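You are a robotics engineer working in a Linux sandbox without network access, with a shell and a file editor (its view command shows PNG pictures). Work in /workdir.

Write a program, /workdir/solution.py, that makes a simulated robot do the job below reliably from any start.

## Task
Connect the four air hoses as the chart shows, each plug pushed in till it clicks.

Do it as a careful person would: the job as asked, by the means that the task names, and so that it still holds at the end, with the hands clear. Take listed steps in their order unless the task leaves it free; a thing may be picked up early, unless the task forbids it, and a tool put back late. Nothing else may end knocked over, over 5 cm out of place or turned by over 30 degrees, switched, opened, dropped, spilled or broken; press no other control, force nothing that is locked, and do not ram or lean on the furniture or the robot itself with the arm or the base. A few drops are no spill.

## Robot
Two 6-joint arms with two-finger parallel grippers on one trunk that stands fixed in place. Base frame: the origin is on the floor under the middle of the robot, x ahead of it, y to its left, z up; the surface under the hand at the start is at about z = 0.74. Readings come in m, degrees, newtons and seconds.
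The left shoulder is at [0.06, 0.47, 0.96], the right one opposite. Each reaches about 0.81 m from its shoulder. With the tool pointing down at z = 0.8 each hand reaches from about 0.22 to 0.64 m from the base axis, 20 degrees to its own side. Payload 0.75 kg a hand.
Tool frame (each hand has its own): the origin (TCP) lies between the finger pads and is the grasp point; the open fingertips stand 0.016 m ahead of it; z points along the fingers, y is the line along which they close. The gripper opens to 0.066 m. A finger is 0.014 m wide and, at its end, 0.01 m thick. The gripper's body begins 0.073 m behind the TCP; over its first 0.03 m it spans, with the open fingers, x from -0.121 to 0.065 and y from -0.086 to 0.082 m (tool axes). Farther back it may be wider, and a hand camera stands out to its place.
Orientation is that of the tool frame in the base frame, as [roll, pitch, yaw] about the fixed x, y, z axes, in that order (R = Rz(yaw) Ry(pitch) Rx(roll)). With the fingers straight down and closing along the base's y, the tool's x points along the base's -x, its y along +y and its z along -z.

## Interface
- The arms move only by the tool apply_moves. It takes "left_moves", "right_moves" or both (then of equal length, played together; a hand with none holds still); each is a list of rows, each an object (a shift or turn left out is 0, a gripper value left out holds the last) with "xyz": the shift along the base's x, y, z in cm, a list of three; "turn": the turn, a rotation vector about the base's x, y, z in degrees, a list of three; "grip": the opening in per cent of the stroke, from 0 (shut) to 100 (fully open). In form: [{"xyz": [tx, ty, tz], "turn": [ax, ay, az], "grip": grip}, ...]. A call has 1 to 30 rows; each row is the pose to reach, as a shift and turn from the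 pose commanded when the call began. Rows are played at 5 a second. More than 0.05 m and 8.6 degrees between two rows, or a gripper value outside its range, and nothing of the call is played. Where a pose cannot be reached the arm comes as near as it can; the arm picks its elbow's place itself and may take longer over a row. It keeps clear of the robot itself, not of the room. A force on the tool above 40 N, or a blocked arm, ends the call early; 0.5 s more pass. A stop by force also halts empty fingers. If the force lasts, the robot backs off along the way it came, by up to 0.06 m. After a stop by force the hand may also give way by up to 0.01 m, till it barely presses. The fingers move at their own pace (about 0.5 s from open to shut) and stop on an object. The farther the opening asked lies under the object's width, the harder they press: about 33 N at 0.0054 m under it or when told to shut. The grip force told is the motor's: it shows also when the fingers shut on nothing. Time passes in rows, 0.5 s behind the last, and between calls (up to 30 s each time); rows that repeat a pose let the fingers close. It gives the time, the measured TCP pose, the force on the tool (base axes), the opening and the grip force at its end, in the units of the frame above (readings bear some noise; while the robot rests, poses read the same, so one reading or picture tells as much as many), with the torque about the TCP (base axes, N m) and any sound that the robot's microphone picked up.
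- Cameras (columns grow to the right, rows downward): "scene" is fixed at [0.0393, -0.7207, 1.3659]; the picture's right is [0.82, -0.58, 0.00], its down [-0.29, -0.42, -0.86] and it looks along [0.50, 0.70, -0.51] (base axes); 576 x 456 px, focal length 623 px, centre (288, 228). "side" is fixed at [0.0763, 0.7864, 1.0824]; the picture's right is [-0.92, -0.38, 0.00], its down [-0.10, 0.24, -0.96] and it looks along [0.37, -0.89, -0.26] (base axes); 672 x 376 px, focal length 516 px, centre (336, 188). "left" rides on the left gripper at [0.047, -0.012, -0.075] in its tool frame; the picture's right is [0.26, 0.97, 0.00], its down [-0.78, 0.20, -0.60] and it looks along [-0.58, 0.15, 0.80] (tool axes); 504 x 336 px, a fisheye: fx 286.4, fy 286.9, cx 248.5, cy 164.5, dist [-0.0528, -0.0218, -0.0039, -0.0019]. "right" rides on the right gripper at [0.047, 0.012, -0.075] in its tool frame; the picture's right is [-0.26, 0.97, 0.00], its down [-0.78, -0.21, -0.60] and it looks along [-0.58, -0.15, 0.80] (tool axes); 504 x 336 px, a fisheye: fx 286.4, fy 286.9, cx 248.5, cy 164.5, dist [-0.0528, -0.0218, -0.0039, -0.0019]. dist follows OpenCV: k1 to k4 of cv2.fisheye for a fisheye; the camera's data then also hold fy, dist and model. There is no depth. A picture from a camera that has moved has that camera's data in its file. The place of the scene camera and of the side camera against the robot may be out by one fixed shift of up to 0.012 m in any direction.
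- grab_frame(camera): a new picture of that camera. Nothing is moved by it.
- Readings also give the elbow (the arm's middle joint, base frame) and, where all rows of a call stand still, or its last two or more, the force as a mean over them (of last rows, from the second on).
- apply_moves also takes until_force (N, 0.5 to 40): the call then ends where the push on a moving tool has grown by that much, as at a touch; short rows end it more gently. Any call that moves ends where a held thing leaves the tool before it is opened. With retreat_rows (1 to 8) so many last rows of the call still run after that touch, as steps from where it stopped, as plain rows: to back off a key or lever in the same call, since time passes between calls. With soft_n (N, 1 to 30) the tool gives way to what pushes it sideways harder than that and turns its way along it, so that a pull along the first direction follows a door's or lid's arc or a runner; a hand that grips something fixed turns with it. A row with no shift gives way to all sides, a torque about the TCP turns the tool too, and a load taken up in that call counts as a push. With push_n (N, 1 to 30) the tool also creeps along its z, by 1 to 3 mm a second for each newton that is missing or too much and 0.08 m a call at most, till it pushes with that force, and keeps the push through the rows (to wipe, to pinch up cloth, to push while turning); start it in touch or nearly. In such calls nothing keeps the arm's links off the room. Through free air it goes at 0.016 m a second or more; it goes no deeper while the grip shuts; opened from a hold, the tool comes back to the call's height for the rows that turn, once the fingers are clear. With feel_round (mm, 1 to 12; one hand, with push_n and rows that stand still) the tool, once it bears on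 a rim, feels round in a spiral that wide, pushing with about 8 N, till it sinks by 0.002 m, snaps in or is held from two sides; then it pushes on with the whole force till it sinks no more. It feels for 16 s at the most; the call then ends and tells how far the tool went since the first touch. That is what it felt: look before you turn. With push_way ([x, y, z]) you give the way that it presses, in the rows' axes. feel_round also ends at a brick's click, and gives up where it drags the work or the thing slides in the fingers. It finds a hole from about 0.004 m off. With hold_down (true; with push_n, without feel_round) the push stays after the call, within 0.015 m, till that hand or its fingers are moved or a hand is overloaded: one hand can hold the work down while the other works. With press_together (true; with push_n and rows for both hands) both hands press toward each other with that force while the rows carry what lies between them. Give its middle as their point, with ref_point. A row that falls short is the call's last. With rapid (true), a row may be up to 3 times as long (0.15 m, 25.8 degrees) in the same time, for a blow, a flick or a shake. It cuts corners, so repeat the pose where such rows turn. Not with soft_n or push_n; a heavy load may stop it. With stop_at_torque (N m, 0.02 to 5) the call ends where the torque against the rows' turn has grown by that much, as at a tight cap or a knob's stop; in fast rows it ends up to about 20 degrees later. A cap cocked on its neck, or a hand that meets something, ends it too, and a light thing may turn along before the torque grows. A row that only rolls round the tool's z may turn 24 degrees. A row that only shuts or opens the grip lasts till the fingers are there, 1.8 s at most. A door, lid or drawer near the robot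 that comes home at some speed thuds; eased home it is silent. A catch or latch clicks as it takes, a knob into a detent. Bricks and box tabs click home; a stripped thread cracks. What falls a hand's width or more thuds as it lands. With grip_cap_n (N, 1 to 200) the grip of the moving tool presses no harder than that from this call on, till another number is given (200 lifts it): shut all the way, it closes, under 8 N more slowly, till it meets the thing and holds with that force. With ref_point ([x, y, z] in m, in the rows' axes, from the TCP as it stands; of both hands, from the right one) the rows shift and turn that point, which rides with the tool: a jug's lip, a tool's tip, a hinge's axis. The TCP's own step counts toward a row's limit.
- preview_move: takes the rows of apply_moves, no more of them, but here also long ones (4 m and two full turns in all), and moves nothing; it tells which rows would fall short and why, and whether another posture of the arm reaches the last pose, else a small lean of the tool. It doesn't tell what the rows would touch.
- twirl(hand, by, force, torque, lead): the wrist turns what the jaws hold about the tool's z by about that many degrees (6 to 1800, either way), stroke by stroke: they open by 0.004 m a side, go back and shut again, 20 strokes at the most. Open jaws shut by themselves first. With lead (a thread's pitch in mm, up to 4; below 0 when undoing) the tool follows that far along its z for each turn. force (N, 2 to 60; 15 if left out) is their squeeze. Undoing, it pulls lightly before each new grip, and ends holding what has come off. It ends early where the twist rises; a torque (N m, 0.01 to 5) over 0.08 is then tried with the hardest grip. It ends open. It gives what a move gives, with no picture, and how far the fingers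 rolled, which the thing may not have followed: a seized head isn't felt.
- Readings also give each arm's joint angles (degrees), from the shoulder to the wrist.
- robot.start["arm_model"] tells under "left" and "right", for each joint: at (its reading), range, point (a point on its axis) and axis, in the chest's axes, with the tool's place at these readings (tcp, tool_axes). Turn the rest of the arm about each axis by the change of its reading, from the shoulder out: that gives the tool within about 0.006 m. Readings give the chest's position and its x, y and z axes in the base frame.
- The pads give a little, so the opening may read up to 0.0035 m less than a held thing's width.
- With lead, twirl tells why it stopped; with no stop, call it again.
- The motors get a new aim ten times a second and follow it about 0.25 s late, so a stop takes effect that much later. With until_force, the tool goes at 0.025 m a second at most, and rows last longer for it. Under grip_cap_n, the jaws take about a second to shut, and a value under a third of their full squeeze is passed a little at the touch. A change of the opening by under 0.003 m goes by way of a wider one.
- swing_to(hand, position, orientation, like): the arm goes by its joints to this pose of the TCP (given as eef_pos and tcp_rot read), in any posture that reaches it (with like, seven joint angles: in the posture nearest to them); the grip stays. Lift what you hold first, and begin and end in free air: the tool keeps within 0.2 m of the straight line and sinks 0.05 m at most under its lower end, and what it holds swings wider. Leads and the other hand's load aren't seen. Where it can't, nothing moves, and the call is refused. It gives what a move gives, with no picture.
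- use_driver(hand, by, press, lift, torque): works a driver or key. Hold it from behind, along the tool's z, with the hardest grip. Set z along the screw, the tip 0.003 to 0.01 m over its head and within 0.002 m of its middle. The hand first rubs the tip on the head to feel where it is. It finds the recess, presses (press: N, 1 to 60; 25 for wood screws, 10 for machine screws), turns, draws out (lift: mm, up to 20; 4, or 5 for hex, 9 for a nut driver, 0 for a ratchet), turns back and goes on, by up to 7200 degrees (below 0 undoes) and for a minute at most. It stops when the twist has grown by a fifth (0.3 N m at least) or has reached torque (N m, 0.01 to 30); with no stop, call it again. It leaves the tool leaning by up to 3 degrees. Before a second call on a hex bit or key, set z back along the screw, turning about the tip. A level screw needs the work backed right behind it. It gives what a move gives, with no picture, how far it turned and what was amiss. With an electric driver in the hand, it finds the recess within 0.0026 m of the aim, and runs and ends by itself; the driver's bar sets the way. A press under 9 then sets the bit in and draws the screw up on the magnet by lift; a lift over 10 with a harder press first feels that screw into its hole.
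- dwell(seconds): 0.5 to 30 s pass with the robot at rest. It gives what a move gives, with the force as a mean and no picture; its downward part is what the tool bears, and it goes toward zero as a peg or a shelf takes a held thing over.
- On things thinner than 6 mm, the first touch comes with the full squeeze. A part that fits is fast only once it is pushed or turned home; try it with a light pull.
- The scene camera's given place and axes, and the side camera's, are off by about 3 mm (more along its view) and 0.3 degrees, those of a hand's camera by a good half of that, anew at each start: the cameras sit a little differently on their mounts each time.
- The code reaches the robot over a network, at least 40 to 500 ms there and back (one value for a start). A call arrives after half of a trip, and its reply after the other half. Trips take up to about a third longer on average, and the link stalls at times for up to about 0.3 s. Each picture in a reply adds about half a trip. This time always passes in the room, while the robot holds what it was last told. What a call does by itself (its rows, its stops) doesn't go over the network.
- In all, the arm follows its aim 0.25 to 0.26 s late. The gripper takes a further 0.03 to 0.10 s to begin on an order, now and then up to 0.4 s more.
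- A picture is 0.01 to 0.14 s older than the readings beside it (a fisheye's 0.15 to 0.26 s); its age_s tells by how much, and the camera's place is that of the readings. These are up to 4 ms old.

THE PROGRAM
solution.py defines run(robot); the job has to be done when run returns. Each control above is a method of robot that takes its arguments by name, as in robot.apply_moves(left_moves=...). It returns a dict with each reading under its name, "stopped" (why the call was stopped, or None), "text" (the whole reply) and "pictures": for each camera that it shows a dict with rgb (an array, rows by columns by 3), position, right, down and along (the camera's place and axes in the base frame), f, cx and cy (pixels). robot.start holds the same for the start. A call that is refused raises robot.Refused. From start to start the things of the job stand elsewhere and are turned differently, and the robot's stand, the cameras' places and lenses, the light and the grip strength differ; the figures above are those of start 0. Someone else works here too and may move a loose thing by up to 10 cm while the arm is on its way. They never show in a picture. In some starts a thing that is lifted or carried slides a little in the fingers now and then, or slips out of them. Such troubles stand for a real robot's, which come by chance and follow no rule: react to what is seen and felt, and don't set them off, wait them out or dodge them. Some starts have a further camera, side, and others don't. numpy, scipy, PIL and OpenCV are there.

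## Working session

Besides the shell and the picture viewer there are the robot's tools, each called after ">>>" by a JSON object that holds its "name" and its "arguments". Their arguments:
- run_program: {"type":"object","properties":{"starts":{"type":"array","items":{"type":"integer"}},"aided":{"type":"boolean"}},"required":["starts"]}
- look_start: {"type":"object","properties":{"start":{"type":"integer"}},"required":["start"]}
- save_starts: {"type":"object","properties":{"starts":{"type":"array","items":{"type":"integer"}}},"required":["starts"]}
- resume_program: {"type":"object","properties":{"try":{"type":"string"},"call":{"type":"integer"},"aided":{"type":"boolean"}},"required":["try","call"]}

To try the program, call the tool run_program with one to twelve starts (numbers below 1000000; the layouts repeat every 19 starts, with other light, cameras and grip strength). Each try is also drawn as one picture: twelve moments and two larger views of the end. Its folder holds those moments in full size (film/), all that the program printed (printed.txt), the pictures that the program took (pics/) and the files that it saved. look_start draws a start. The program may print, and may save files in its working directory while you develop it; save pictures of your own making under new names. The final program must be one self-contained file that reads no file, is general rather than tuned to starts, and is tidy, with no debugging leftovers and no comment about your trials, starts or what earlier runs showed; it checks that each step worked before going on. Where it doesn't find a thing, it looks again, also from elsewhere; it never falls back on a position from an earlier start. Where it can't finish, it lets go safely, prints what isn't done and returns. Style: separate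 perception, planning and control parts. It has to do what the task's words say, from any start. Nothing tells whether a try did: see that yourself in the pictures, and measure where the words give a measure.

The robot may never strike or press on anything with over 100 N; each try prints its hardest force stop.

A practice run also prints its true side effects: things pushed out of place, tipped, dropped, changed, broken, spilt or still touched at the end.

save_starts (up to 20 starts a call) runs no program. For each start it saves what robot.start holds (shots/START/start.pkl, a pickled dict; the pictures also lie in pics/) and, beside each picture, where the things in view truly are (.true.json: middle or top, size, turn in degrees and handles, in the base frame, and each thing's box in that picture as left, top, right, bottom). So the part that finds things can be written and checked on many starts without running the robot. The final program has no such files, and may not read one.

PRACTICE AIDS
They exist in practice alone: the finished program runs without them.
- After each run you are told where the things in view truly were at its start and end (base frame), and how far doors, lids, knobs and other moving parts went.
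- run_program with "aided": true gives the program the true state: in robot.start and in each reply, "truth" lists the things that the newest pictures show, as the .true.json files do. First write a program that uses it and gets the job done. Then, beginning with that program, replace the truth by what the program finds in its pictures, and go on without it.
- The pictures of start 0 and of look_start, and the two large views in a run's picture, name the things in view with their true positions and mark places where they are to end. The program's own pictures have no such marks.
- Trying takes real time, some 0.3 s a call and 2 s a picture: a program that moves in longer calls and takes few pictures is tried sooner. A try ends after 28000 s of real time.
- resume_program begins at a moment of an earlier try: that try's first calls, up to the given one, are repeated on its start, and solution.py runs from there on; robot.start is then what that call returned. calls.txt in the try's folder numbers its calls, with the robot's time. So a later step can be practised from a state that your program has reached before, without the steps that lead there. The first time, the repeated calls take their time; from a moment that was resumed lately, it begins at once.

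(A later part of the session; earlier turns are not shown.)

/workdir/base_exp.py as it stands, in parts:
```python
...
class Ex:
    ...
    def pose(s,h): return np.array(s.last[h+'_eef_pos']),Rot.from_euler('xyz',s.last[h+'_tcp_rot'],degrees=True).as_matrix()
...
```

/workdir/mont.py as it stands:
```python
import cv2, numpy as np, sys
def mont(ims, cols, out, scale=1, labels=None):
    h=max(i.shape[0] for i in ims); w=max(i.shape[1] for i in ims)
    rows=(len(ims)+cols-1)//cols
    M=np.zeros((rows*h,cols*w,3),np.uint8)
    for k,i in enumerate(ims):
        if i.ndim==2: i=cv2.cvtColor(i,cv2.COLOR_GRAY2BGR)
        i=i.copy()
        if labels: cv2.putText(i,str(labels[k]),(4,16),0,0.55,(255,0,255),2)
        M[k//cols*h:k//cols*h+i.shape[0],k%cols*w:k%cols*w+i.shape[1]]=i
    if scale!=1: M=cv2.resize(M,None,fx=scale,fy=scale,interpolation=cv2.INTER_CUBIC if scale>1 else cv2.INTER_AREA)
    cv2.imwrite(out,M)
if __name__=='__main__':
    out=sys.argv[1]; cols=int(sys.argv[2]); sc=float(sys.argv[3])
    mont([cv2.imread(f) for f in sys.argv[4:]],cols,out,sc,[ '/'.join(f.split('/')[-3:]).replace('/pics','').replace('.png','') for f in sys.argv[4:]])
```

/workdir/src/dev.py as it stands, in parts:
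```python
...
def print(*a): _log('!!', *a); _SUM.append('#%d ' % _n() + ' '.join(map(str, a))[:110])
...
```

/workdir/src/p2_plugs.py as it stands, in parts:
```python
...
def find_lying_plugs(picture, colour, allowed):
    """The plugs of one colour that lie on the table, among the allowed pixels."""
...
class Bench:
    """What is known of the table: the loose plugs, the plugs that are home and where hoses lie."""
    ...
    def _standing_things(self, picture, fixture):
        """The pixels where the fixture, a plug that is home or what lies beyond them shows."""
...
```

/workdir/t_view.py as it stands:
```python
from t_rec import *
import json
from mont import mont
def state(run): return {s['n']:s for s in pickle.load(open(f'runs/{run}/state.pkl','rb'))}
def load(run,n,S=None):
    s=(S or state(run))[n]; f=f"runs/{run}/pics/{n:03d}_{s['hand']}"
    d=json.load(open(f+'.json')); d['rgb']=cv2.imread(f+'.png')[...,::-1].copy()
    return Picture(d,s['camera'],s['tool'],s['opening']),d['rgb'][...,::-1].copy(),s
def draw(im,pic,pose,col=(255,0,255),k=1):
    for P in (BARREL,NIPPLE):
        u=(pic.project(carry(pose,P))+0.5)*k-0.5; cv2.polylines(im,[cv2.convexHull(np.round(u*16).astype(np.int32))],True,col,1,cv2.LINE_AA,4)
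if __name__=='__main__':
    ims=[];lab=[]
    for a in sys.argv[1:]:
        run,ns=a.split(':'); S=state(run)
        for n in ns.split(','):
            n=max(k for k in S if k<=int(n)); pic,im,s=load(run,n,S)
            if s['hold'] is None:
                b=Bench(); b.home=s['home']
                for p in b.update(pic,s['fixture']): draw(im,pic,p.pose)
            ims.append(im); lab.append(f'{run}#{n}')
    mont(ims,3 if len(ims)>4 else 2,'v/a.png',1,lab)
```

```bash
cd /workdir; sed -n 895,990p runs/010_start1/log.txt | cut -c1-210
```

```text
  LAY (0.3200 0.0400 0.7480) yaw 50.0 pitch 0.0
      #525 l t=916 [358.68  -2.34 804.33] miss [ 0.58 -1.49  1.89] bias [-0.05 -0.38  0.6  -0.23 -0.58  0.07] F [ 0.4 -2.2 -5.9] w 0.0157
      #526 l t=918 [314.56  32.96 803.08] miss [ 0.08 -0.46  0.58] bias [-0.01 -0.01  0.14 -0.1  -0.05 -0.05] F [  5.9 -13.9  -5.3] w 0.0157
      #527 l t=919 [314.45  34.4  783.96] miss [-0.03  0.98 -0.43] bias [-0.01  0.1  -0.21  0.08  0.14 -0.53] F [ 1.6 -2.1  3.4] w 0.0157
    #528 locate left [ 0.04 -0.37  0.1  -0.08 -0.05 -0.  ] (0.5054 0.1006 0.7780) yaw 0.3 pitch 0.0 [-1.56  0.13  0.42  3.83 -0.53 -1.16]
    #528 held [-4.18  1.11 16.5 ] lean 16.2 yaw 1.3 firm False w 0.0157
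      #529 l t=922 [314.51  34.03 764.3 ] miss [0.03 0.62 1.59] bias [-0.01  0.1  -0.21  0.08  0.14 -0.53] F [-0.2  0.8  7.8] w 0.0157
      #530 grip 0.026 0.0257 F [-1.1  1.9  4.2] (0.3137 0.0338 0.7624) yaw -130.6 pitch -16.0
      #531 l t=925 [305.81  22.9  806.22] miss [-0.17 -1.16  0.58] bias [-0.01 -0.06  0.25 -0.1  -0.15  0.1 ] F [ 1.2 -0.8 -6.2] w 0.0257
      #532 l t=929 [250.4  298.93 969.75] miss [ 0.37 -1.09 -0.24] bias [-0.23 -0.23  0.18  0.12  0.02 -0.19] F [ 6.2 -4.8 -0.4] w 0.0655
    #533 locate left [-0.48 -0.39 -0.87 -0.01  0.11 -0.06] (0.5054 0.1005 0.7780) yaw 0.3 pitch 0.0 [-1.56  0.13  0.42  3.83 -0.53 -1.16]
    #533 plugs r 0.412 0.305 0.748 -87 l1.0; y2 0.334 0.057 0.748 84 l2.3
    #534 locate right None (0.5054 0.1005 0.7780) yaw 0.3 pitch 0.0 [-0.7  -0.37  0.2   2.37 -0.59 -0.17]
    #534 plugs 
      #535 l t=937 [340.45 199.7  950.36] miss [ 0.47 -0.31  0.36] bias [-0.08  0.01  0.05  0.16  0.11 -0.16] F [-5.5  6.1 -0.5] w 0.0655
    #536 locate left [ 0.26 -1.03 -0.27 -0.07 -0.   -0.12] (0.5054 0.1005 0.7780) yaw 0.3 pitch 0.0 [-1.56  0.13  0.42  3.83 -0.53 -1.16]
    #536 plugs y2 0.334 0.055 0.748 82 l2.4
      #537 l t=942 [320.06 199.5  939.84] miss [ 0.04 -0.5  -0.18] bias [-0.03 -0.27  0.39 -0.08 -0.36 -0.09] F [ 6.1 -8.4 -0.1] w 0.0655
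    #538 locate left [ 0.18  0.15 -0.46 -0.06  0.06  0.07] (0.5054 0.1005 0.7780) yaw 0.3 pitch 0.0 [-1.56  0.14  0.42  3.83 -0.53 -1.16]
    #538 plugs r 0.411 0.312 0.748 -88 l2.0
STEP #538 ('yellow', '(0.3344 0.0553 0.7479) yaw 81.5 pitch 0.1', "(2, 'left', 0.031, 22, 0, 0) cost 0.3 crowd 0.0 direct 1")
   known y2 0.334 0.055 0.748 82 l2.4; r1 0.411 0.312 0.748 -88 l2.0 stale []
      #539 l t=947 [329.19  23.71 818.21] miss [-0.73 -1.48 -0.18] bias [-0.11 -0.32  0.6  -0.08 -0.28  0.16] F [-7.5 17.2  1.4] w 0.0398
    #540 locate left None (0.5054 0.1005 0.7780) yaw 0.3 pitch 0.0 [-1.56  0.14  0.42  3.83 -0.53 -1.16]
    #540 plugs r1 0.403 0.297 0.748 -73 l1.5; r 0.413 0.357 0.749 98 l0.1; y2 0.334 0.055 0.748 82 l2.4
  REGARD (2, 'left', 0.031, 22, 0, 0) cost 0.3 crowd 0.0 direct 1 (0.3338 0.0552 0.7482) yaw 81.7 pitch -2.6
      #541 l t=950 [332.67  41.66 779.07] miss [ 0.77 -0.31  2.41] bias [-0.03  0.12  0.27 -0.   -0.12 -0.24] F [  8.3 -17.6  -4.2] w 0.0307
    #542 locate left None (0.5054 0.1005 0.7780) yaw 0.3 pitch 0.0 [-1.56  0.14  0.42  3.83 -0.53 -1.16]
    #542 plugs r 0.417 0.378 0.749 100 l0.1
!! the yellow plug isn't where it was
      #543 grip 0.026 0.0257 F [ 3.5 -5.  -4. ] (0.3330 0.0417 0.7796) yaw -97.9 pitch -21.8
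      #544 l t=953 [328.81  25.52 820.22] miss [-1.53  0.32 -1.15] bias [-0.1   0.12 -0.13 -0.15  0.   -0.12] F [-8.1 18.4  1.6] w 0.0257
      #545 l t=958 [250.18 298.78 969.61] miss [ 0.14 -1.25 -0.38] bias [-0.08 -0.33  0.23 -0.15 -0.1  -0.06] F [ 7.2 -6.6  1.8] w 0.0657
    #546 locate left [-0.14 -0.33 -0.45  0.01  0.04 -0.07] (0.5054 0.1005 0.7779) yaw 0.3 pitch 0.0 [-1.56  0.14  0.42  3.83 -0.53 -1.16]
    #546 plugs r1 0.413 0.304 0.748 -89 l2.4; y2 0.335 0.056 0.748 82 l2.2
    #547 locate right None (0.5054 0.1005 0.7779) yaw 0.3 pitch 0.0 [-0.7  -0.36  0.2   2.37 -0.59 -0.17]
    #547 plugs 
      #548 l t=965 [339.75 199.48 950.26] miss [-0.22 -0.52  0.26] bias [-0.15 -0.03  0.07  0.12 -0.02  0.07] F [-6.6  5.3 -0.8] w 0.0657
    #549 locate left [ 0.17 -0.37 -0.32 -0.05  0.04 -0.05] (0.5054 0.1005 0.7779) yaw 0.3 pitch 0.0 [-1.56  0.14  0.41  3.83 -0.53 -1.16]
    #549 plugs y2 0.334 0.056 0.748 82 l2.4
      #550 l t=971 [320.28 200.3  939.53] miss [ 0.26  0.3  -0.49] bias [ 0.01 -0.18  0.17 -0.03 -0.21 -0.13] F [ 7.8 -8.   0.2] w 0.0657
    #551 locate left [ 0.33  0.17 -0.77 -0.07  0.1   0.07] (0.5054 0.1005 0.7779) yaw 0.3 pitch 0.0 [-1.56  0.14  0.41  3.83 -0.53 -1.16]
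    #551 plugs r1 0.411 0.312 0.748 -88 l2.5
STEP #551 ('red', '(0.4113 0.3120 0.7478) yaw -87.5 pitch -0.1', "(1, 'left', 0.028, 22, 0, 0) cost 6.9 crowd 4.0 direct 1")
   known y2 0.334 0.056 0.748 82 l2.4; r1 0.411 0.312 0.748 -88 l2.5 stale []
      #552 l t=978 [408.49 344.25 820.59] miss [-1.38  0.36 -1.22] bias [-0.15 -0.   -0.22  0.4   0.21 -0.38] F [-2.  -0.6  3.4] w 0.0397
    #553 locate left [-0.94  0.47 -0.46  0.13 -0.06 -0.21] (0.5054 0.1005 0.7779) yaw 0.3 pitch 0.0 [-1.56  0.14  0.42  3.83 -0.53 -1.16]
    #553 plugs 
!! the red plug isn't where it was
      #554 grip 0.026 0.0255 F [ 1.5 -0.5  4.2] (0.4086 0.3441 0.8204) yaw 92.2 pitch -21.7
      #555 l t=982 [409.08 359.88 862.81] miss [ 1.3  -0.9   0.66] bias [-0.09 -0.14  0.11 -0.   -0.    0.05] F [ 0.9 -0.4 -7.6] w 0.0255
      #556 l t=985 [339.9  360.15 960.22] miss [-0.07  0.13  0.22] bias [ 0.02  0.17 -0.15 -0.04  0.24  0.09] F [ 0.4 -0.9 -5.6] w 0.0653
      #557 r t=989 [257.   -18.58 959.91] miss [-2.95  1.38 -0.09] bias [-0.28 -0.06  0.08 -0.   -0.07  0.12] F [ -6.  -11.6  -3. ] w 0.0657
    #558 locate right [ 0.13  0.26  0.33  0.06 -0.02 -0.03] (0.5054 0.1005 0.7779) yaw 0.3 pitch 0.0 [-0.7  -0.36  0.2   2.37 -0.6  -0.16]
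    #558 plugs y2 0.334 0.057 0.748 81 l2.0
    #559 locate left [-1.1  -0.44 -0.84 -0.01  0.18 -0.09] (0.5054 0.1005 0.7778) yaw 0.3 pitch 0.0 [-1.55  0.14  0.42  3.83 -0.54 -1.16]
    #559 plugs r 0.405 0.296 0.748 -90 l1.0; y2 0.334 0.057 0.748 81 l2.0
      #560 r t=995 [ 320.05 -198.55  938.86] miss [ 0.09  1.42 -1.13] bias [-0.07 -0.24  0.07 -0.09  0.24  0.11] F [ 6.   8.6 -0.6] w 0.0657
    #561 locate right [-0.63  0.73 -0.12  0.05  0.06  0.1 ] (0.5054 0.1005 0.7778) yaw 0.3 pitch 0.0 [-0.7  -0.36  0.21  2.37 -0.6  -0.16]
    #561 plugs 
      #562 r t=1001 [ 339.77 -200.7   950.16] miss [-0.27 -0.7   0.16] bias [ 0.01  0.1  -0.25 -0.07  0.37  0.04] F [-6.  -6.3 -1.8] w 0.0657
    #563 locate right [-0.08 -0.35 -0.83  0.02  0.19 -0.15] (0.5054 0.1005 0.7778) yaw 0.3 pitch 0.0 [-0.7  -0.35  0.19  2.37 -0.6  -0.16]
    #563 plugs y2 0.334 0.053 0.748 82 l2.1
STEP #563 ('yellow', '(0.3340 0.0525 0.7480) yaw 81.6 pitch -0.3', "(2, 'left', 0.028, 22, 0, 0) cost 3.4 crowd 1.2 direct 1")
   known y2 0.334 0.053 0.748 82 l2.1; r1 0.405 0.296 0.748 -90 l1.0 stale []
      #564 r t=1006 [ 340.03 -360.26  957.94] miss [-0.03 -0.26 -2.06] bias [ 0.03 -0.18 -0.24 -0.01  0.33 -0.25] F [7.9 3.7 0.6] w 0.0657
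      #565 l t=1012 [327.88  19.63 822.74] miss [-1.45 -1.44  0.86] bias [-0.22  0.12 -0.03  0.02  0.1   0.15] F [-8.  18.4  0.8] w 0.0395
    #566 locate left None (0.5054 0.1005 0.7778) yaw 0.3 pitch 0.0 [-1.56  0.14  0.42  3.83 -0.54 -1.16]
    #566 plugs r 0.412 0.353 0.749 96 l0.0; y2 0.334 0.055 0.748 82 l2.4
  REGARD (2, 'left', 0.028, 22, 0, 0) cost 3.1 crowd 0.9 direct 1 (0.3339 0.0547 0.7484) yaw 81.6 pitch -1.4
      #567 l t=1014 [333.54  40.7  780.02] miss [ 1.85  0.59 -0.14] bias [ 0.1  -0.32  0.6  -0.01 -0.5  -0.26] F [  9.7 -18.7  -5.9] w 0.0278
    #568 locate left None (0.5054 0.1005 0.7778) yaw 0.3 pitch 0.0 [-1.56  0.14  0.42  3.83 -0.54 -1.16]
    #568 plugs 
!! the yellow plug isn't where it was
      #569 grip 0.026 0.0255 F [ 3.1 -6.4 -5.6] (0.3333 0.0418 0.7798) yaw -97.8 pitch -22.2
      #570 l t=1017 [330.13  23.79 821.95] miss [-0.76 -1.25  0.43] bias [-0.06  0.04  0.06 -0.03  0.12  0.15] F [-7.  16.8  1. ] w 0.0255
      #571 l t=1022 [249.65 298.99 970.26] miss [-0.38 -1.03  0.26] bias [-0.24 -0.05  0.1   0.01 -0.03 -0.58] F [ 6.3 -4.8  1.4] w 0.0657
    #572 locate left [-0.17 -0.22 -0.54  0.01  0.05 -0.05] (0.5054 0.1005 0.7778) yaw 0.3 pitch 0.0 [-1.56  0.14  0.42  3.83 -0.54 -1.16]
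    #572 plugs r1 0.413 0.304 0.748 -89 l1.9; y2 0.335 0.057 0.748 84 l2.3
    #573 locate right None (0.5054 0.1005 0.7778) yaw 0.3 pitch 0.0 [-0.7  -0.35  0.19  2.37 -0.6  -0.16]
    #573 plugs 
      #574 l t=1029 [339.94 199.89 950.  ] miss [-0.04 -0.12  0.  ] bias [-0.17 -0.09  0.13  0.27 -0.16 -0.22] F [-6.5  5.8 -0.3] w 0.0657
    #575 locate left [ 0.24 -0.35 -0.43 -0.03  0.06 -0.03] (0.5055 0.1005 0.7778) yaw 0.3 pitch 0.0 [-1.56  0.14  0.41  3.83 -0.54 -1.16]
    #575 plugs y2 0.334 0.056 0.748 81 l2.5
      #576 l t=1034 [319.72 199.73 939.71] miss [-0.3  -0.27 -0.31] bias [-0.12 -0.01 -0.04  0.09  0.1  -0.06] F [ 5.7 -7.1 -0.9] w 0.0657
    #577 locate left [-0.02 -0.07 -0.42 -0.07  0.08  0.04] (0.5055 0.1005 0.7778) yaw 0.3 pitch 0.0 [-1.56  0.15  0.41  3.83 -0.54 -1.16]
    #577 plugs r1 0.411 0.312 0.748 -88 l2.5
STEP #577 ('red', '(0.4114 0.3118 0.7478) yaw -87.7 pitch -0.3', "(1, 'left', 0.028, 35, 0, 0) cost 7.6 crowd 4.0 direct 1")
   known y2 0.334 0.056 0.748 81 l2.5; r1 0.411 0.312 0.748 -88 l2.5 stale []
      #578 l t=1040 [408.73 359.67 813.33] miss [-0.63 -0.64 -0.91] bias [-0.2  -0.   -0.16  0.02  0.33 -0.09] F [ 1.9 -0.3  3.6] w 0.0397
    #579 locate left [-0.79  0.4  -0.67  0.17 -0.09 -0.24] (0.5054 0.1005 0.7777) yaw 0.3 pitch 0.0 [-1.56  0.14  0.42  3.83 -0.54 -1.15]
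    #579 plugs 
!! the red plug isn't where it was
      #580 grip 0.026 0.0257 F [-4.8 -1.2  2.1] (0.4079 0.3601 0.8121) yaw 92.2 pitch -34.7
      #581 l t=1044 [407.01 385.89 849.17] miss [0.1  0.16 0.12] bias [-0.06 -0.14  0.01 -0.04 -0.03  0.05] F [-0.1 -0.9 -8. ] w 0.0257
      #582 l t=1047 [341.08 359.88 960.36] miss [ 1.11 -0.14  0.36] bias [-0.03 -0.12  0.2   0.12  0.01 -0.03] F [ 2.4 -0.3 -5.3] w 0.0657
```

```bash
cd /workdir; grep -n '^STEP\|^!!\|LAY' runs/010_start9/log.txt | cut -c1-190 | head -70
```

```text
47:STEP #33 ('green', '(0.5246 -0.1263 0.7484) yaw 109.9 pitch 0.5', "(7, 'right', 0.031, 8, -21, 0) cost 8.6 crowd 0.0 direct 0")
62:!! the right arm: stopped in row 4 (right hand): the held thing left the tool; the commanded pose is now the measured one
70:STEP #49 ('yellow', '(0.4760 -0.0500 0.7479) yaw 97.7 pitch -0.1', "(6, 'right', 0.031, 28, -7, 0) cost 0.7 crowd 0.0 direct 1")
110:STEP #73 ('red', '(0.4682 0.1145 0.7481) yaw -70.4 pitch 0.1', "(1, 'left', 0.031, 28, 0, 0) cost 0.0 crowd 0.0 direct 1")
173:STEP #109 ('blue', '(0.4070 0.0232 0.7477) yaw -114.6 pitch 0.3', "(0, 'left', 0.031, 28, 0, 0) cost 0.0 crowd 0.0 direct 1")
225:STEP #139 ('green', '(0.5323 -0.1244 0.7481) yaw 106.9 pitch -0.2', "(7, 'right', 0.028, 28, 21, 180) cost 14.0 crowd 3.2 direct 0")
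238:!! the fingers closed to 12.6 mm, not on the green plug alone
244:STEP #150 ('green', '(0.5351 -0.1243 0.7479) yaw 107.6 pitch -0.1', "(7, 'right', 0.024, 8, 21, 180) cost 11.2 crowd 0.0 direct 0")
259:  LAY (0.3800 -0.1600 0.7480) yaw 95.0 pitch 0.0
271:STEP #167 ('green', '(0.3819 -0.1514 0.7480) yaw 128.3 pitch -1.3', "(7, 'right', 0.024, 28, 0, 0) cost 0.6 crowd 0.0 direct 1")
296:  LAY (0.3600 -0.1600 0.7480) yaw 95.0 pitch 0.0
308:STEP #191 ('green', '(0.3687 -0.1616 0.7480) yaw 128.1 pitch -0.6', "(7, 'right', 0.028, 28, 0, 0) cost 3.3 crowd 1.4 direct 1")
347:STEP #215 ('blue', '(0.3563 0.0480 0.7481) yaw -108.4 pitch 0.1', "(4, 'left', 0.031, 28, 0, 0) cost 0.8 crowd 0.0 direct 1")
426:  LAY (0.3600 0.0400 0.7480) yaw 0.0 pitch 0.0
438:STEP #266 ('blue', '(0.3706 0.0384 0.7476) yaw -62.8 pitch -0.4', "(4, 'left', 0.024, 28, 0, 0) cost 1.4 crowd 0.0 direct 1")
516:  LAY (0.4000 0.0200 0.7480) yaw 0.0 pitch 0.0
528:STEP #316 ('blue', '(0.4100 0.0197 0.7476) yaw -49.9 pitch -0.4', "(4, 'left', 0.028, 28, 0, 0) cost 2.0 crowd 0.0 direct 1")
606:  LAY (0.4000 0.0200 0.7480) yaw 0.0 pitch 0.0
618:STEP #366 ('blue', '(0.4061 0.0177 0.7477) yaw -51.4 pitch -0.2', "(4, 'left', 0.031, 28, -7, 0) cost 2.2 crowd 0.0 direct 1")
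696:  LAY (0.4000 0.0200 0.7480) yaw 0.0 pitch 0.0
708:STEP #416 ('blue', '(0.4076 0.0186 0.7477) yaw -49.1 pitch -0.5', "(4, 'right', 0.031, 22, 14, 0) cost 2.7 crowd 0.0 direct 1")
724:  LAY (0.4000 0.0200 0.7480) yaw -25.0 pitch 0.0
735:STEP #433 ('blue', '(0.4035 0.0157 0.7477) yaw -51.4 pitch -0.7', "(4, 'left', 0.024, 28, -7, 0) cost 2.8 crowd 0.0 direct 1")
814:  LAY (0.4000 0.0200 0.7480) yaw 0.0 pitch 0.0
826:STEP #484 ('blue', '(0.4093 0.0154 0.7477) yaw -49.7 pitch -0.3', "(4, 'left', 0.031, 28, 7, 0) cost 2.9 crowd 0.0 direct 1")
904:  LAY (0.4000 0.0200 0.7480) yaw 0.0 pitch 0.0
916:STEP #534 ('red', '(0.4140 0.0784 0.7476) yaw -57.0 pitch 0.0', "(5, 'left', 0.031, 28, 0, 0) cost 4.0 crowd 0.0 direct 0")
931:  LAY (0.3800 -0.0400 0.7480) yaw 0.0 pitch 0.0
943:STEP #551 ('red', '(0.3889 -0.0499 0.7480) yaw -61.7 pitch 0.2', "(5, 'right', 0.031, 22, 0, 0) cost 0.3 crowd 0.0 direct 1")
1024:STEP #596 ('green', '(0.4559 -0.1301 0.7480) yaw 64.1 pitch -0.9', "(3, 'right', 0.028, 28, 0, 0) cost 4.3 crowd 2.3 direct 1")
1102:  LAY (0.5000 -0.1200 0.7480) yaw 25.0 pitch 0.0
1114:STEP #646 ('green', '(0.5034 -0.1168 0.7479) yaw 17.9 pitch -0.1', "(3, 'right', 0.031, 28, 0, 0) cost 0.8 crowd 0.0 direct 1")
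1192:  LAY (0.5000 -0.1400 0.7480) yaw 0.0 pitch 0.0
1204:STEP #696 ('green', '(0.5573 -0.1214 0.7479) yaw -29.9 pitch -0.2', "(3, 'right', 0.024, 28, -7, 30) cost 9.4 crowd 0.0 direct 0")
1222:  LAY (0.5000 -0.1600 0.7480) yaw -25.0 pitch 0.0
1234:STEP #715 ('green', '(0.5420 -0.1688 0.7479) yaw -61.9 pitch -0.2', "(3, 'right', 0.031, 28, 14, 45) cost 13.4 crowd 0.0 direct 0")
1249:  LAY (0.5000 -0.1600 0.7480) yaw -25.0 pitch 0.0
1250:!! there is no clear way for the right hand
1251:  LAY (0.5420 -0.1688 0.7479) yaw -61.9 pitch -0.2
1252:!! there is no clear way for the right hand
1258:STEP #727 ('yellow', '(0.4486 -0.0911 0.7480) yaw 69.4 pitch -0.1', "(2, 'right', 0.028, 28, 0, 0) cost 9.2 crowd 4.0 direct 0")
1270:!! the fingers closed to 3.8 mm, not on the yellow plug alone
1276:STEP #737 ('yellow', '(0.4705 -0.0855 0.7479) yaw 57.7 pitch -0.4', "(2, 'right', 0.028, 22, 0, 0) cost 9.7 crowd 3.5 direct 0")
1291:  LAY (0.3800 -0.0400 0.7480) yaw 0.0 pitch 0.0
1303:STEP #754 ('yellow', '(0.3953 -0.0667 0.7478) yaw 61.1 pitch 0.3', "(2, 'right', 0.024, 28, 0, 0) cost 4.6 crowd 0.0 direct 0")
1315:!! the fingers closed to 18.2 mm, not on the yellow plug alone
1321:STEP #764 ('green', '(0.4622 -0.1492 0.7479) yaw -71.2 pitch -0.5', "(3, 'right', 0.024, 28, 0, 0) cost 2.0 crowd 0.6 direct 1")
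1337:!! the right arm: stopped in row 12 (right hand): the arm was blocked; the commanded pose is now the measured one
1338:  LAY (0.4622 -0.1492 0.7479) yaw -71.2 pitch -0.5
1339:!! there is no clear way for the right hand
1345:STEP #779 ('yellow', '(0.4679 -0.0817 0.7481) yaw 55.2 pitch -0.9', "(2, 'right', 0.031, 28, 0, 0) cost 4.0 crowd 0.0 direct 0")
1353:!! the yellow plug isn't where it was
1359:STEP #787 ('yellow', '(0.4683 -0.0809 0.7481) yaw 54.2 pitch -0.9', "(2, 'right', 0.028, 22, 0, 0) cost 10.2 crowd 4.0 direct 0")
1364:!! the yellow plug isn't where it was
1370:STEP #793 ('yellow', '(0.4691 -0.0813 0.7481) yaw 54.3 pitch -0.9', "(2, 'right', 0.028, 16, 0, 0) cost 11.2 crowd 4.0 direct 0")
1385:  LAY (0.4200 -0.0600 0.7480) yaw -25.0 pitch 0.0
1396:STEP #809 ('yellow', '(0.4384 -0.0801 0.7479) yaw 36.5 pitch 0.2', "(2, 'right', 0.028, 16, 0, 0) cost 10.7 crowd 3.5 direct 0")
1411:  LAY (0.3800 -0.0400 0.7480) yaw 0.0 pitch 0.0
1423:STEP #826 ('yellow', '(0.3891 -0.0278 0.7478) yaw 57.9 pitch -0.5', "(2, 'left', 0.031, 16, -14, 0) cost 3.0 crowd 0.0 direct 1")
1439:  LAY (0.3800 -0.0400 0.7480) yaw 0.0 pitch 0.0
1451:STEP #844 ('yellow', '(0.3810 -0.0262 0.7480) yaw 61.8 pitch -0.1', "(2, 'left', 0.024, 16, -14, 0) cost 3.6 crowd 0.0 direct 1")
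1467:  LAY (0.3800 -0.0400 0.7480) yaw 0.0 pitch 0.0
1478:STEP #861 ('yellow', '(0.3863 -0.0283 0.7480) yaw 59.2 pitch -0.3', "(2, 'left', 0.028, 16, -14, 0) cost 4.2 crowd 0.0 direct 1")
1494:  LAY (0.3800 -0.0400 0.7480) yaw 0.0 pitch 0.0
1505:STEP #878 ('yellow', '(0.3876 -0.0280 0.7480) yaw 59.2 pitch -0.2', "(2, 'left', 0.031, 16, -14, 0) cost 4.7 crowd 0.0 direct 1")
1521:  LAY (0.3800 -0.0400 0.7480) yaw 0.0 pitch 0.0
1532:STEP #895 ('yellow', '(0.3893 -0.0296 0.7480) yaw 58.9 pitch -0.2', "(2, 'right', 0.031, 22, 0, 0) cost 5.0 crowd 0.0 direct 0")
1547:  LAY (0.3800 -0.0400 0.7480) yaw 0.0 pitch 0.0
1558:STEP #911 ('yellow', '(0.3879 -0.0324 0.7478) yaw 58.5 pitch -0.1', "(2, 'right', 0.031, 22, 0, 0) cost 5.0 crowd 0.0 direct 0")
1573:  LAY (0.3800 -0.0400 0.7480) yaw 0.0 pitch 0.0
```

```bash
cd /workdir; python3 t_view.py 010_start1:540,542,568,553 010_start9:144,731,758,784,790; sed -n 1321,1345p runs/010_start9/log.txt | cut -c1-200
```

```text
STEP #764 ('green', '(0.4622 -0.1492 0.7479) yaw -71.2 pitch -0.5', "(3, 'right', 0.024, 28, 0, 0) cost 2.0 crowd 0.6 direct 1")
   known b4 0.408 0.014 0.748 -54 l2.5; y2 0.395 -0.066 0.748 66 l2.5; g3 0.462 -0.149 0.748 -71 l2.4 stale []
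      #765 r t=1250 [ 450.44 -114.08  815.17] miss [ 0.47 -0.87 -0.12] bias [ 0.13 -0.16  0.28 -0.1  -0.3  -0.15] F [-12.3 -15.8   1.5] w 0.0398
    #766 locate right None (0.5604 -0.0016 0.7795) yaw -0.0 pitch 0.0 [ 0.47  0.26 -0.16 -2.02 -1.33 -4.06]
    #766 plugs g3 0.461 -0.148 0.749 -72 l2.0
  REGARD (3, 'right', 0.024, 28, 0, 0) cost 1.4 crowd 0.0 direct 1 (0.4607 -0.1477 0.7486) yaw -72.1 pitch -0.8
      #767 r t=1252 [ 455.01 -130.92  775.87] miss [-0.67  1.18  0.31] bias [-0.02 -0.14  0.33 -0.11 -0.3   0.16] F [1.6 2.7 4.4] w 0.0239
    #768 locate right None (0.5604 -0.0016 0.7795) yaw -0.0 pitch 0.0 [ 0.47  0.26 -0.16 -2.02 -1.33 -4.06]
    #768 plugs g3 0.461 -0.146 0.749 -73 l1.9
  REGARD (3, 'right', 0.024, 28, 0, 0) cost 1.4 crowd 0.0 direct 1 (0.4606 -0.1463 0.7493) yaw -72.7 pitch -1.3
      #769 r t=1255 [ 458.33 -139.96  758.02] miss [-0.31 -0.03  0.12] bias [-0.02 -0.14  0.33 -0.11 -0.3   0.16] F [1.8 2.  2.9] w 0.0239
      #770 grip 0 0.0156 F [-9.6 -9.7  4.9] (0.4580 -0.1408 0.7575) yaw 107.2 pitch -28.3
      #771 r t=1258 [ 458.5  -140.05  782.2 ] miss [ 0.47  0.63 -0.26] bias [-0.02 -0.    0.11 -0.22  0.18 -0.09] F [13.5 14.  -6.7] w 0.0156
    #772 locate right None (0.5604 -0.0016 0.7795) yaw -0.0 pitch 0.0 [ 0.47  0.26 -0.16 -2.02 -1.33 -4.06]
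    #772 held [-1.5   0.51  9.61] lean 29.9 yaw 0.6 firm True w 0.0156
      #773 r t=1259 [ 458.61 -140.66  827.55] miss [ 0.11 -0.72 -0.19] bias [-0.02 -0.3   0.57 -0.18 -0.4   0.04] F [ 2.   2.5 -7.2] w 0.0156
!! the right arm: stopped in row 12 (right hand): the arm was blocked; the commanded pose is now the measured one
  LAY (0.4622 -0.1492 0.7479) yaw -71.2 pitch -0.5
!! there is no clear way for the right hand
      #775 grip 0.026 0.0263 F [-5.3 -6.5  1.8] (0.5416 -0.0836 0.8006) yaw 157.5 pitch -23.6
      #777 r t=1267 [526.61 -93.9  837.79] miss [ 4.63 -9.38 -3.32] bias [ 0.6  -0.2  -0.2  -0.16 -0.12 -0.43] F [13.7 10.6 -6.4] w 0.0263
      #778 r t=1270 [319.13 -58.86 941.04] miss [-0.82  1.09  1.04] bias [-0.05 -0.08  0.27 -0.09 -0.27  0.07] F [ 6.5 13.5 -1.5] w 0.0659
    #779 locate right [-0.1  -0.53  0.08 -0.05  0.01 -0.04] (0.5604 -0.0016 0.7795) yaw -0.0 pitch 0.0 [ 0.47  0.27 -0.16 -2.02 -1.33 -4.06]
    #779 plugs y 0.468 -0.082 0.748 55 l1.0; g 0.557 -0.100 0.748 -52 l0.7; b4 0.406 0.013 0.748 -54 l2.5
STEP #779 ('yellow', '(0.4679 -0.0817 0.7481) yaw 55.2 pitch -0.9', "(2, 'right', 0.031, 28, 0, 0) cost 4.0 crowd 0.0 direct 0")Traceback (most recent call last):
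  File "/workdir/t_view.py", line 17, in <module>
    n=max(k for k in S if k<=int(n)); pic,im,s=load(run,n,S)
                                               ~~~~^^^^^^^^^
  File "/workdir/t_view.py", line 7, in load
    d=json.load(open(f+'.json')); d['rgb']=cv2.imread(f+'.png')[...,::-1].copy()
                ~~~~^^^^^^^^^^^
FileNotFoundError: [Errno 2] No such file or directory: 'runs/010_start1/pics/540_left.json'
```

View /workdir/v/a.png

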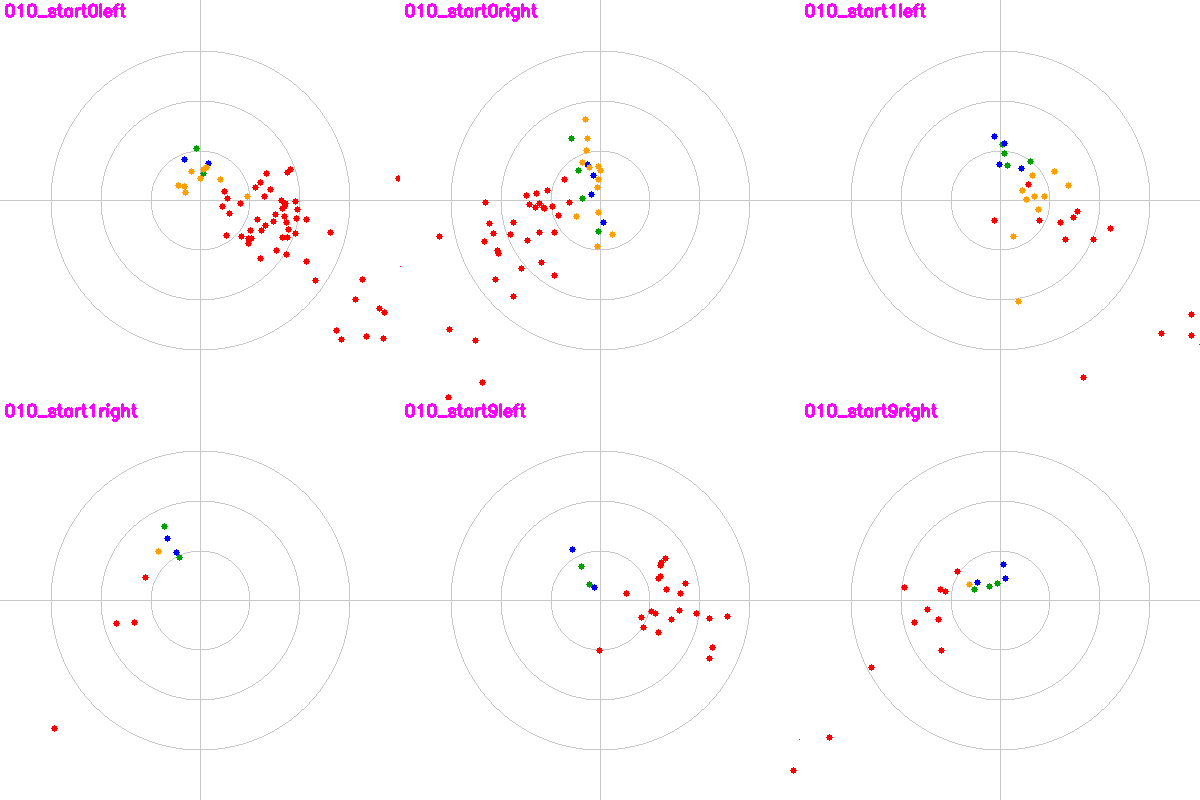

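```bash
cd /workdir; ls runs/010_start1/pics | wc -l; ls runs/010_start1/pics | head -8; ls runs/010_start1/pics | tail -8; ls runs/010_start9/pics | wc -l; ls runs/010_start9/pics | tail -4; ls runs/010_start9; python3 -c "
import pickle
S=pickle.load(open('runs/010_start1/state.pkl','rb')); print(len(S),[s['n'] for s in S][:30])"; ls runs/010_start1/pics | grep png | tr '\n' ' ' | cut -c1-1500
```

```text
710
000_left.json
000_left.png
000_right.json
000_right.png
000_scene.json
000_scene.png
000_side.json
000_side.png
965_left.json
965_left.png
966_right.json
966_right.png
968_left.json
968_left.png
970_left.json
970_left.png
710
993_right.json
993_right.png
998_right.json
998_right.png
calls.txt
film
film.png
log.pkl
log.txt
pics
printed.txt
solution.py
state.pkl
351 [5, 7, 9, 11, 13, 15, 17, 20, 22, 24, 26, 28, 30, 32, 34, 36, 38, 42, 46, 51, 52, 54, 56, 60, 63, 65, 68, 70, 73, 75]
000_left.png 000_right.png 000_scene.png 000_side.png 006_left.png 008_left.png 011_left.png 014_left.png 016_left.png 019_left.png 021_left.png 025_right.png 028_right.png 030_right.png 033_right.png 035_right.png 038_right.png 040_right.png 043_right.png 045_right.png 048_right.png 053_right.png 058_right.png 064_right.png 065_left.png 068_right.png 071_right.png 076_right.png 080_right.png 082_right.png 086_right.png 088_right.png 092_right.png 094_right.png 097_right.png 100_right.png 103_right.png 105_right.png 115_right.png 118_left.png 121_left.png 123_left.png 128_left.png 132_left.png 138_left.png 141_left.png 143_left.png 145_left.png 148_left.png 152_left.png 153_right.png 156_left.png 158_left.png 161_right.png 164_right.png 168_right.png 173_right.png 175_right.png 178_right.png 180_right.png 189_right.png 191_right.png 192_left.png 195_right.png 197_right.png 200_left.png 202_left.png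 207_left.png 211_left.png 213_left.png 217_left.png 219_left.png 222_left.png 224_left.png 227_left.png 229_left.png 233_left.png 235_left.png 243_left.png 247_right.png 248_left.png 250_right.png 252_right.png 255_right.png 257_right.png 261_right.png 265_right.png 271_right.png 272_left.png 274_right.png 276_right.png 280_left.png 282_left.png 286_left.png 290_left.png 292_left.png 296_left.png 298_left.png 301_left.png 303_left.png 306_left.png 308_left.png 311_left.png 313_left.png 317_left.png 319_left.png 325_left.png 330_left.png 333_left.png 334_right.png 336_left.png 338_l
```

```bash
cd /workdir; python3 - <<'E'
s=open('t_view.py').read()
s=s.replace('''    s=(S or state(run))[n]; f=f"runs/{run}/pics/{n:03d}_{s['hand']}"
''','''    S=S or state(run); s=S[n]; fs=sorted((f for f in __import__('os').listdir(f'runs/{run}/pics') if f.endswith('png') and not f.startswith('000')),key=lambda f:int(f.split('_')[0]))
    f=f"runs/{run}/pics/"+fs[len(fs)-len(S)+sorted(S).index(n)][:-4]; assert f.endswith(s['hand'])
''')
open('t_view.py','w').write(s)
E
python3 t_view.py 010_start1:540,542,568,553 010_start9:144,731,758,784,790
```

```text
(no output)
```

View /workdir/v/a.png

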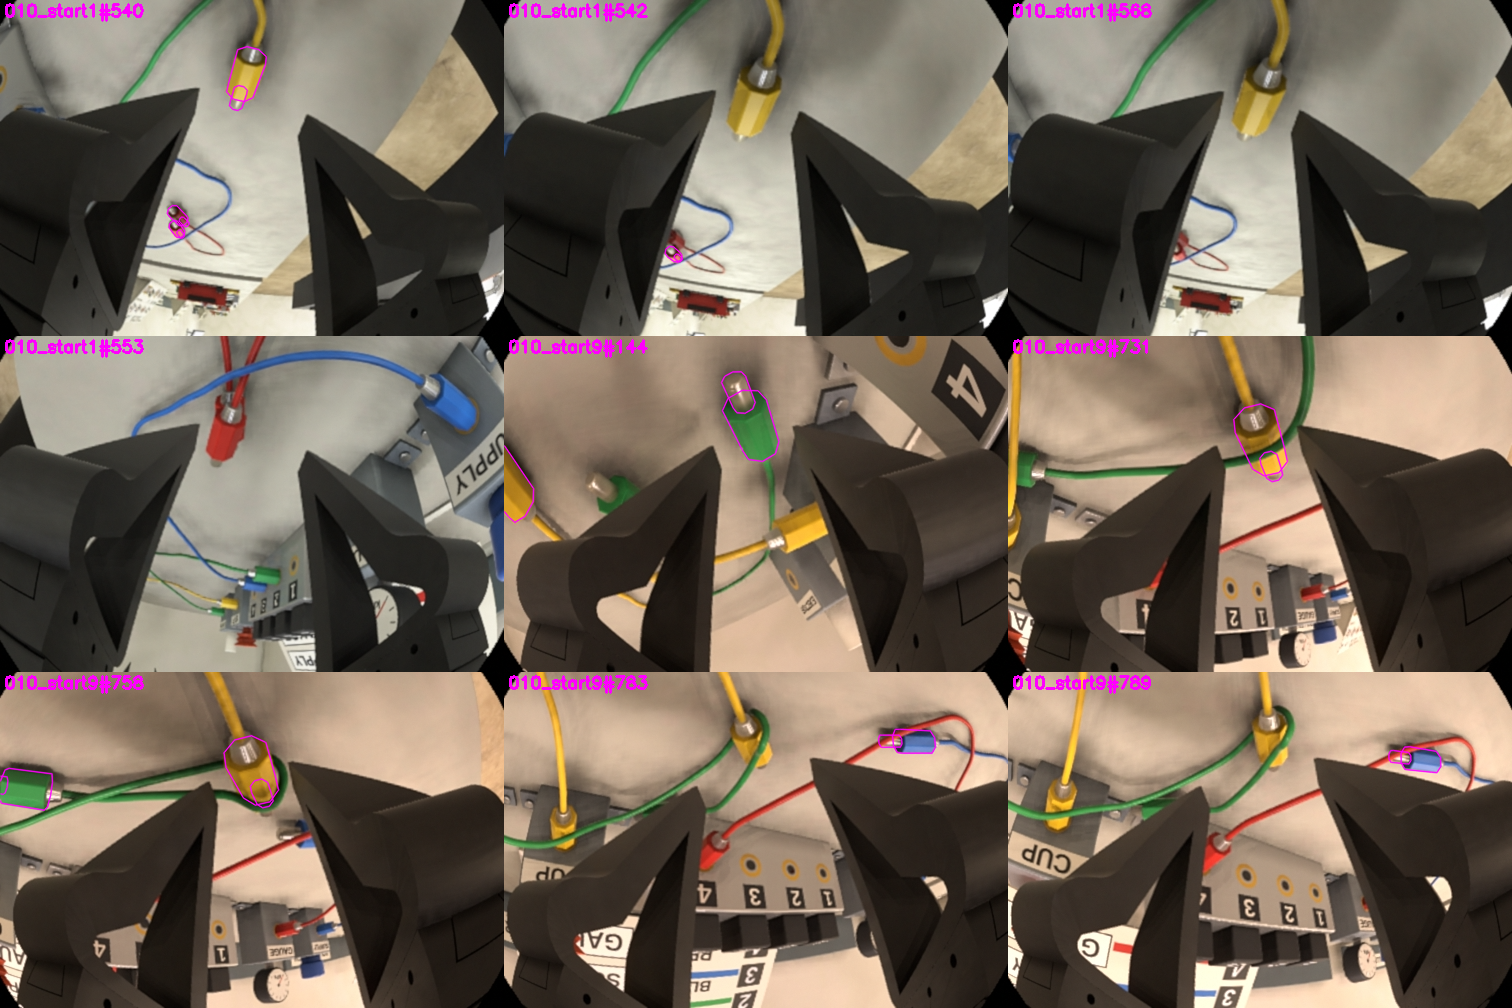

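```bash
cd /workdir; cat > t_dbg.py <<'E'
from t_view import *
run,n,colour=sys.argv[1],int(sys.argv[2]),sys.argv[3]
pic,im,s=load(run,n)
b=Bench(); b.home=s['home']; cov=b._standing_things(pic,s['fixture'])
_f=fit_outline
def fit_outline_dbg(*a,**k):
    r=_f(*a,**k); print('fit',r and (r.support,r.edges,r.pose[:3,3])); return r
find_lying_plugs.__globals__['fit_outline']=fit_outline_dbg
_m=match_barrel
def m(*a): 
    r=_m(*a); print('match',r[1],r[2]); return r
find_lying_plugs.__globals__['match_barrel']=m
print(find_lying_plugs(pic,colour,~cov))
g=lambda m:cv2.cvtColor((m*255).astype(np.uint8),cv2.COLOR_GRAY2BGR)
mont([im,g(pic.masks[colour]),g(cov),g(np.clip(pic.layers[colour],0,1))],2,'v/a.png',1,['','mask','cov','layer'])
E
python3 t_dbg.py 010_start1 542 yellow
```

```text
[]
```

View /workdir/v/a.png

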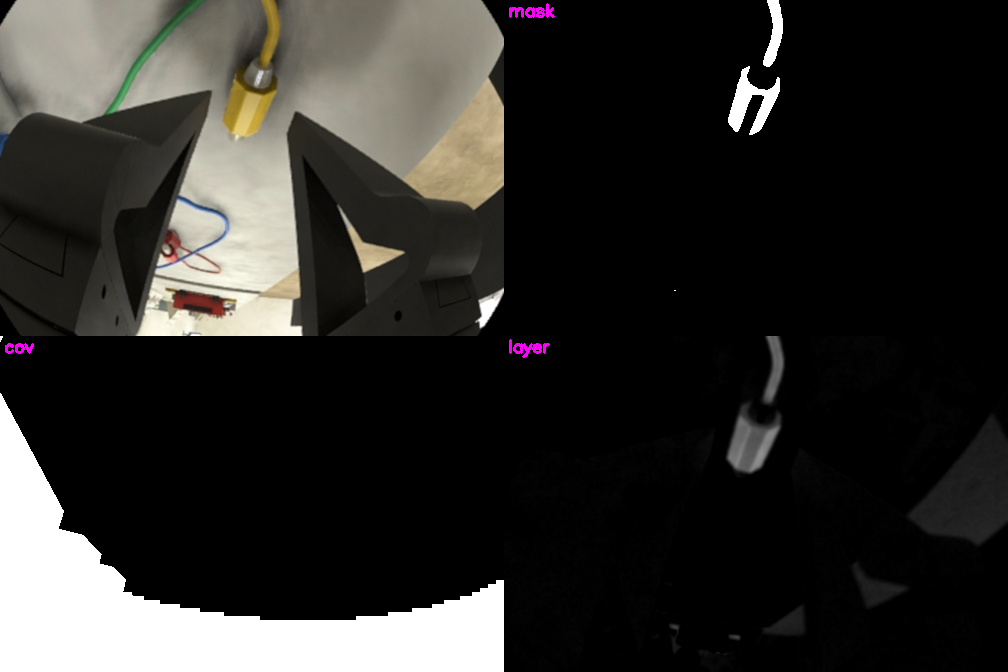

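```bash
cd /workdir; nproc; cat t_chartgeo.py | head -40; python3 t_view.py 010_start1:5,7,22 010_start9:5,7,22 010_start0:5,7,22
```

```text
2
from t_cal import *
from cam import *
from scipy.optimize import least_squares
obs=[]
for n in range(19):
    s=start(n); T=[t for t in truth(n) if 'chart' in t['name']]
    if not T: continue
    t=T[0]; print(n,t)
    c=Cam(s['pictures']['scene']); rgb=c.rgb.astype(float); r,g,b=np.moveaxis(rgb,2,0); v=rgb.max(2)+10
    L={'yellow':(np.minimum(r,g)-b)/v>0.5,'green':(g-np.maximum(r,b))/v>0.2,'blue':(b-r)/v>0.3,'red':(r-np.maximum(g,b))/v>0.5}
    F=frame(turn(Z,np.radians((t['yaw']+180+45)%90-45)),(*t['centre'][:2],0.74))
    for k,(col,m) in enumerate(L.items()):
        nn,lab,st,ce=cv2.connectedComponentsWithStats(m.astype(np.uint8))
        u=c.proj(carry(F,(0,0.03,0.2-0.05*k))); 
        if nn<2: continue
        j=1+np.argmin(np.linalg.norm(ce[1:]-u,axis=1)+1000*(st[1:,4]<120)); P=np.argwhere(lab==j)[:,::-1].astype(float)
        if P.min()<3 or P[:,0].max()>572: continue
        mu=P.mean(0); w,V=np.linalg.eigh(np.cov(P.T)); d=V[:,1]*np.sign(V[0,1]); h=np.sqrt(3*w[1])
        if n in (0,4,5,6,13,14,16,7,10,1): obs.append((n,k,c,F,mu-h*d,mu+h*d))
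def pt(p,k,e): 
    s=p[2]-k*p[3]; return np.array([p[0]+s*np.sin(p[1]),p[4+e],s*np.cos(p[1])])
ns=sorted({o[0] for o in obs})
def res(p): return np.concatenate([c.proj(carry(F,pt(p,k,e))+p[6+3*ns.index(n):9+3*ns.index(n)])-u for n,k,c,F,a,b in obs for e,u in enumerate((a,b))]+[p[6:]/0.005])
r=least_squares(res,np.r_[-0.05,0.4,0.22,0.055,0.13,-0.05,np.zeros(3*len(ns))],loss='soft_l1',x_scale=0.01); p=r.x
print(p[:6]*1000,np.degrees(p[1]),np.median(np.abs(r.fun)))
ims=[]
for n in (13,14):
    _,_,c,F,_,_=[o for o in obs if o[0]==n][0]
    ys,ss=np.meshgrid(np.arange(0.22,-0.22,-0.0005),np.arange(0.37,0.06,-0.0005))
    G=carry(F,np.dstack([p[0]+ss*np.sin(p[1]),ys,ss*np.cos(p[1])]))+p[6+3*ns.index(n):9+3*ns.index(n)]
    u=c.proj(G).astype(np.float32); im=cv2.remap(c.rgb[...,::-1],u[...,0],u[...,1],cv2.INTER_CUBIC)
    for y in np.arange(-0.2,0.21,0.02): x=int((0.22-y)/0.0005); cv2.line(im,(x,0),(x,700),(255,0,255),1); cv2.putText(im,'%d'%round(y*1000),(x,610),0,0.4,(255,0,0),1)
    for z in np.arange(0.08,0.37,0.02): x=int((0.37-z)/0.0005); cv2.line(im,(0,x),(900,x),(255,0,255),1); cv2.putText(im,'%d'%round(z*1000),(0,x),0,0.4,(255,0,0),1)
    ims.append(im)
mont(ims,2,'v/a.png')
```

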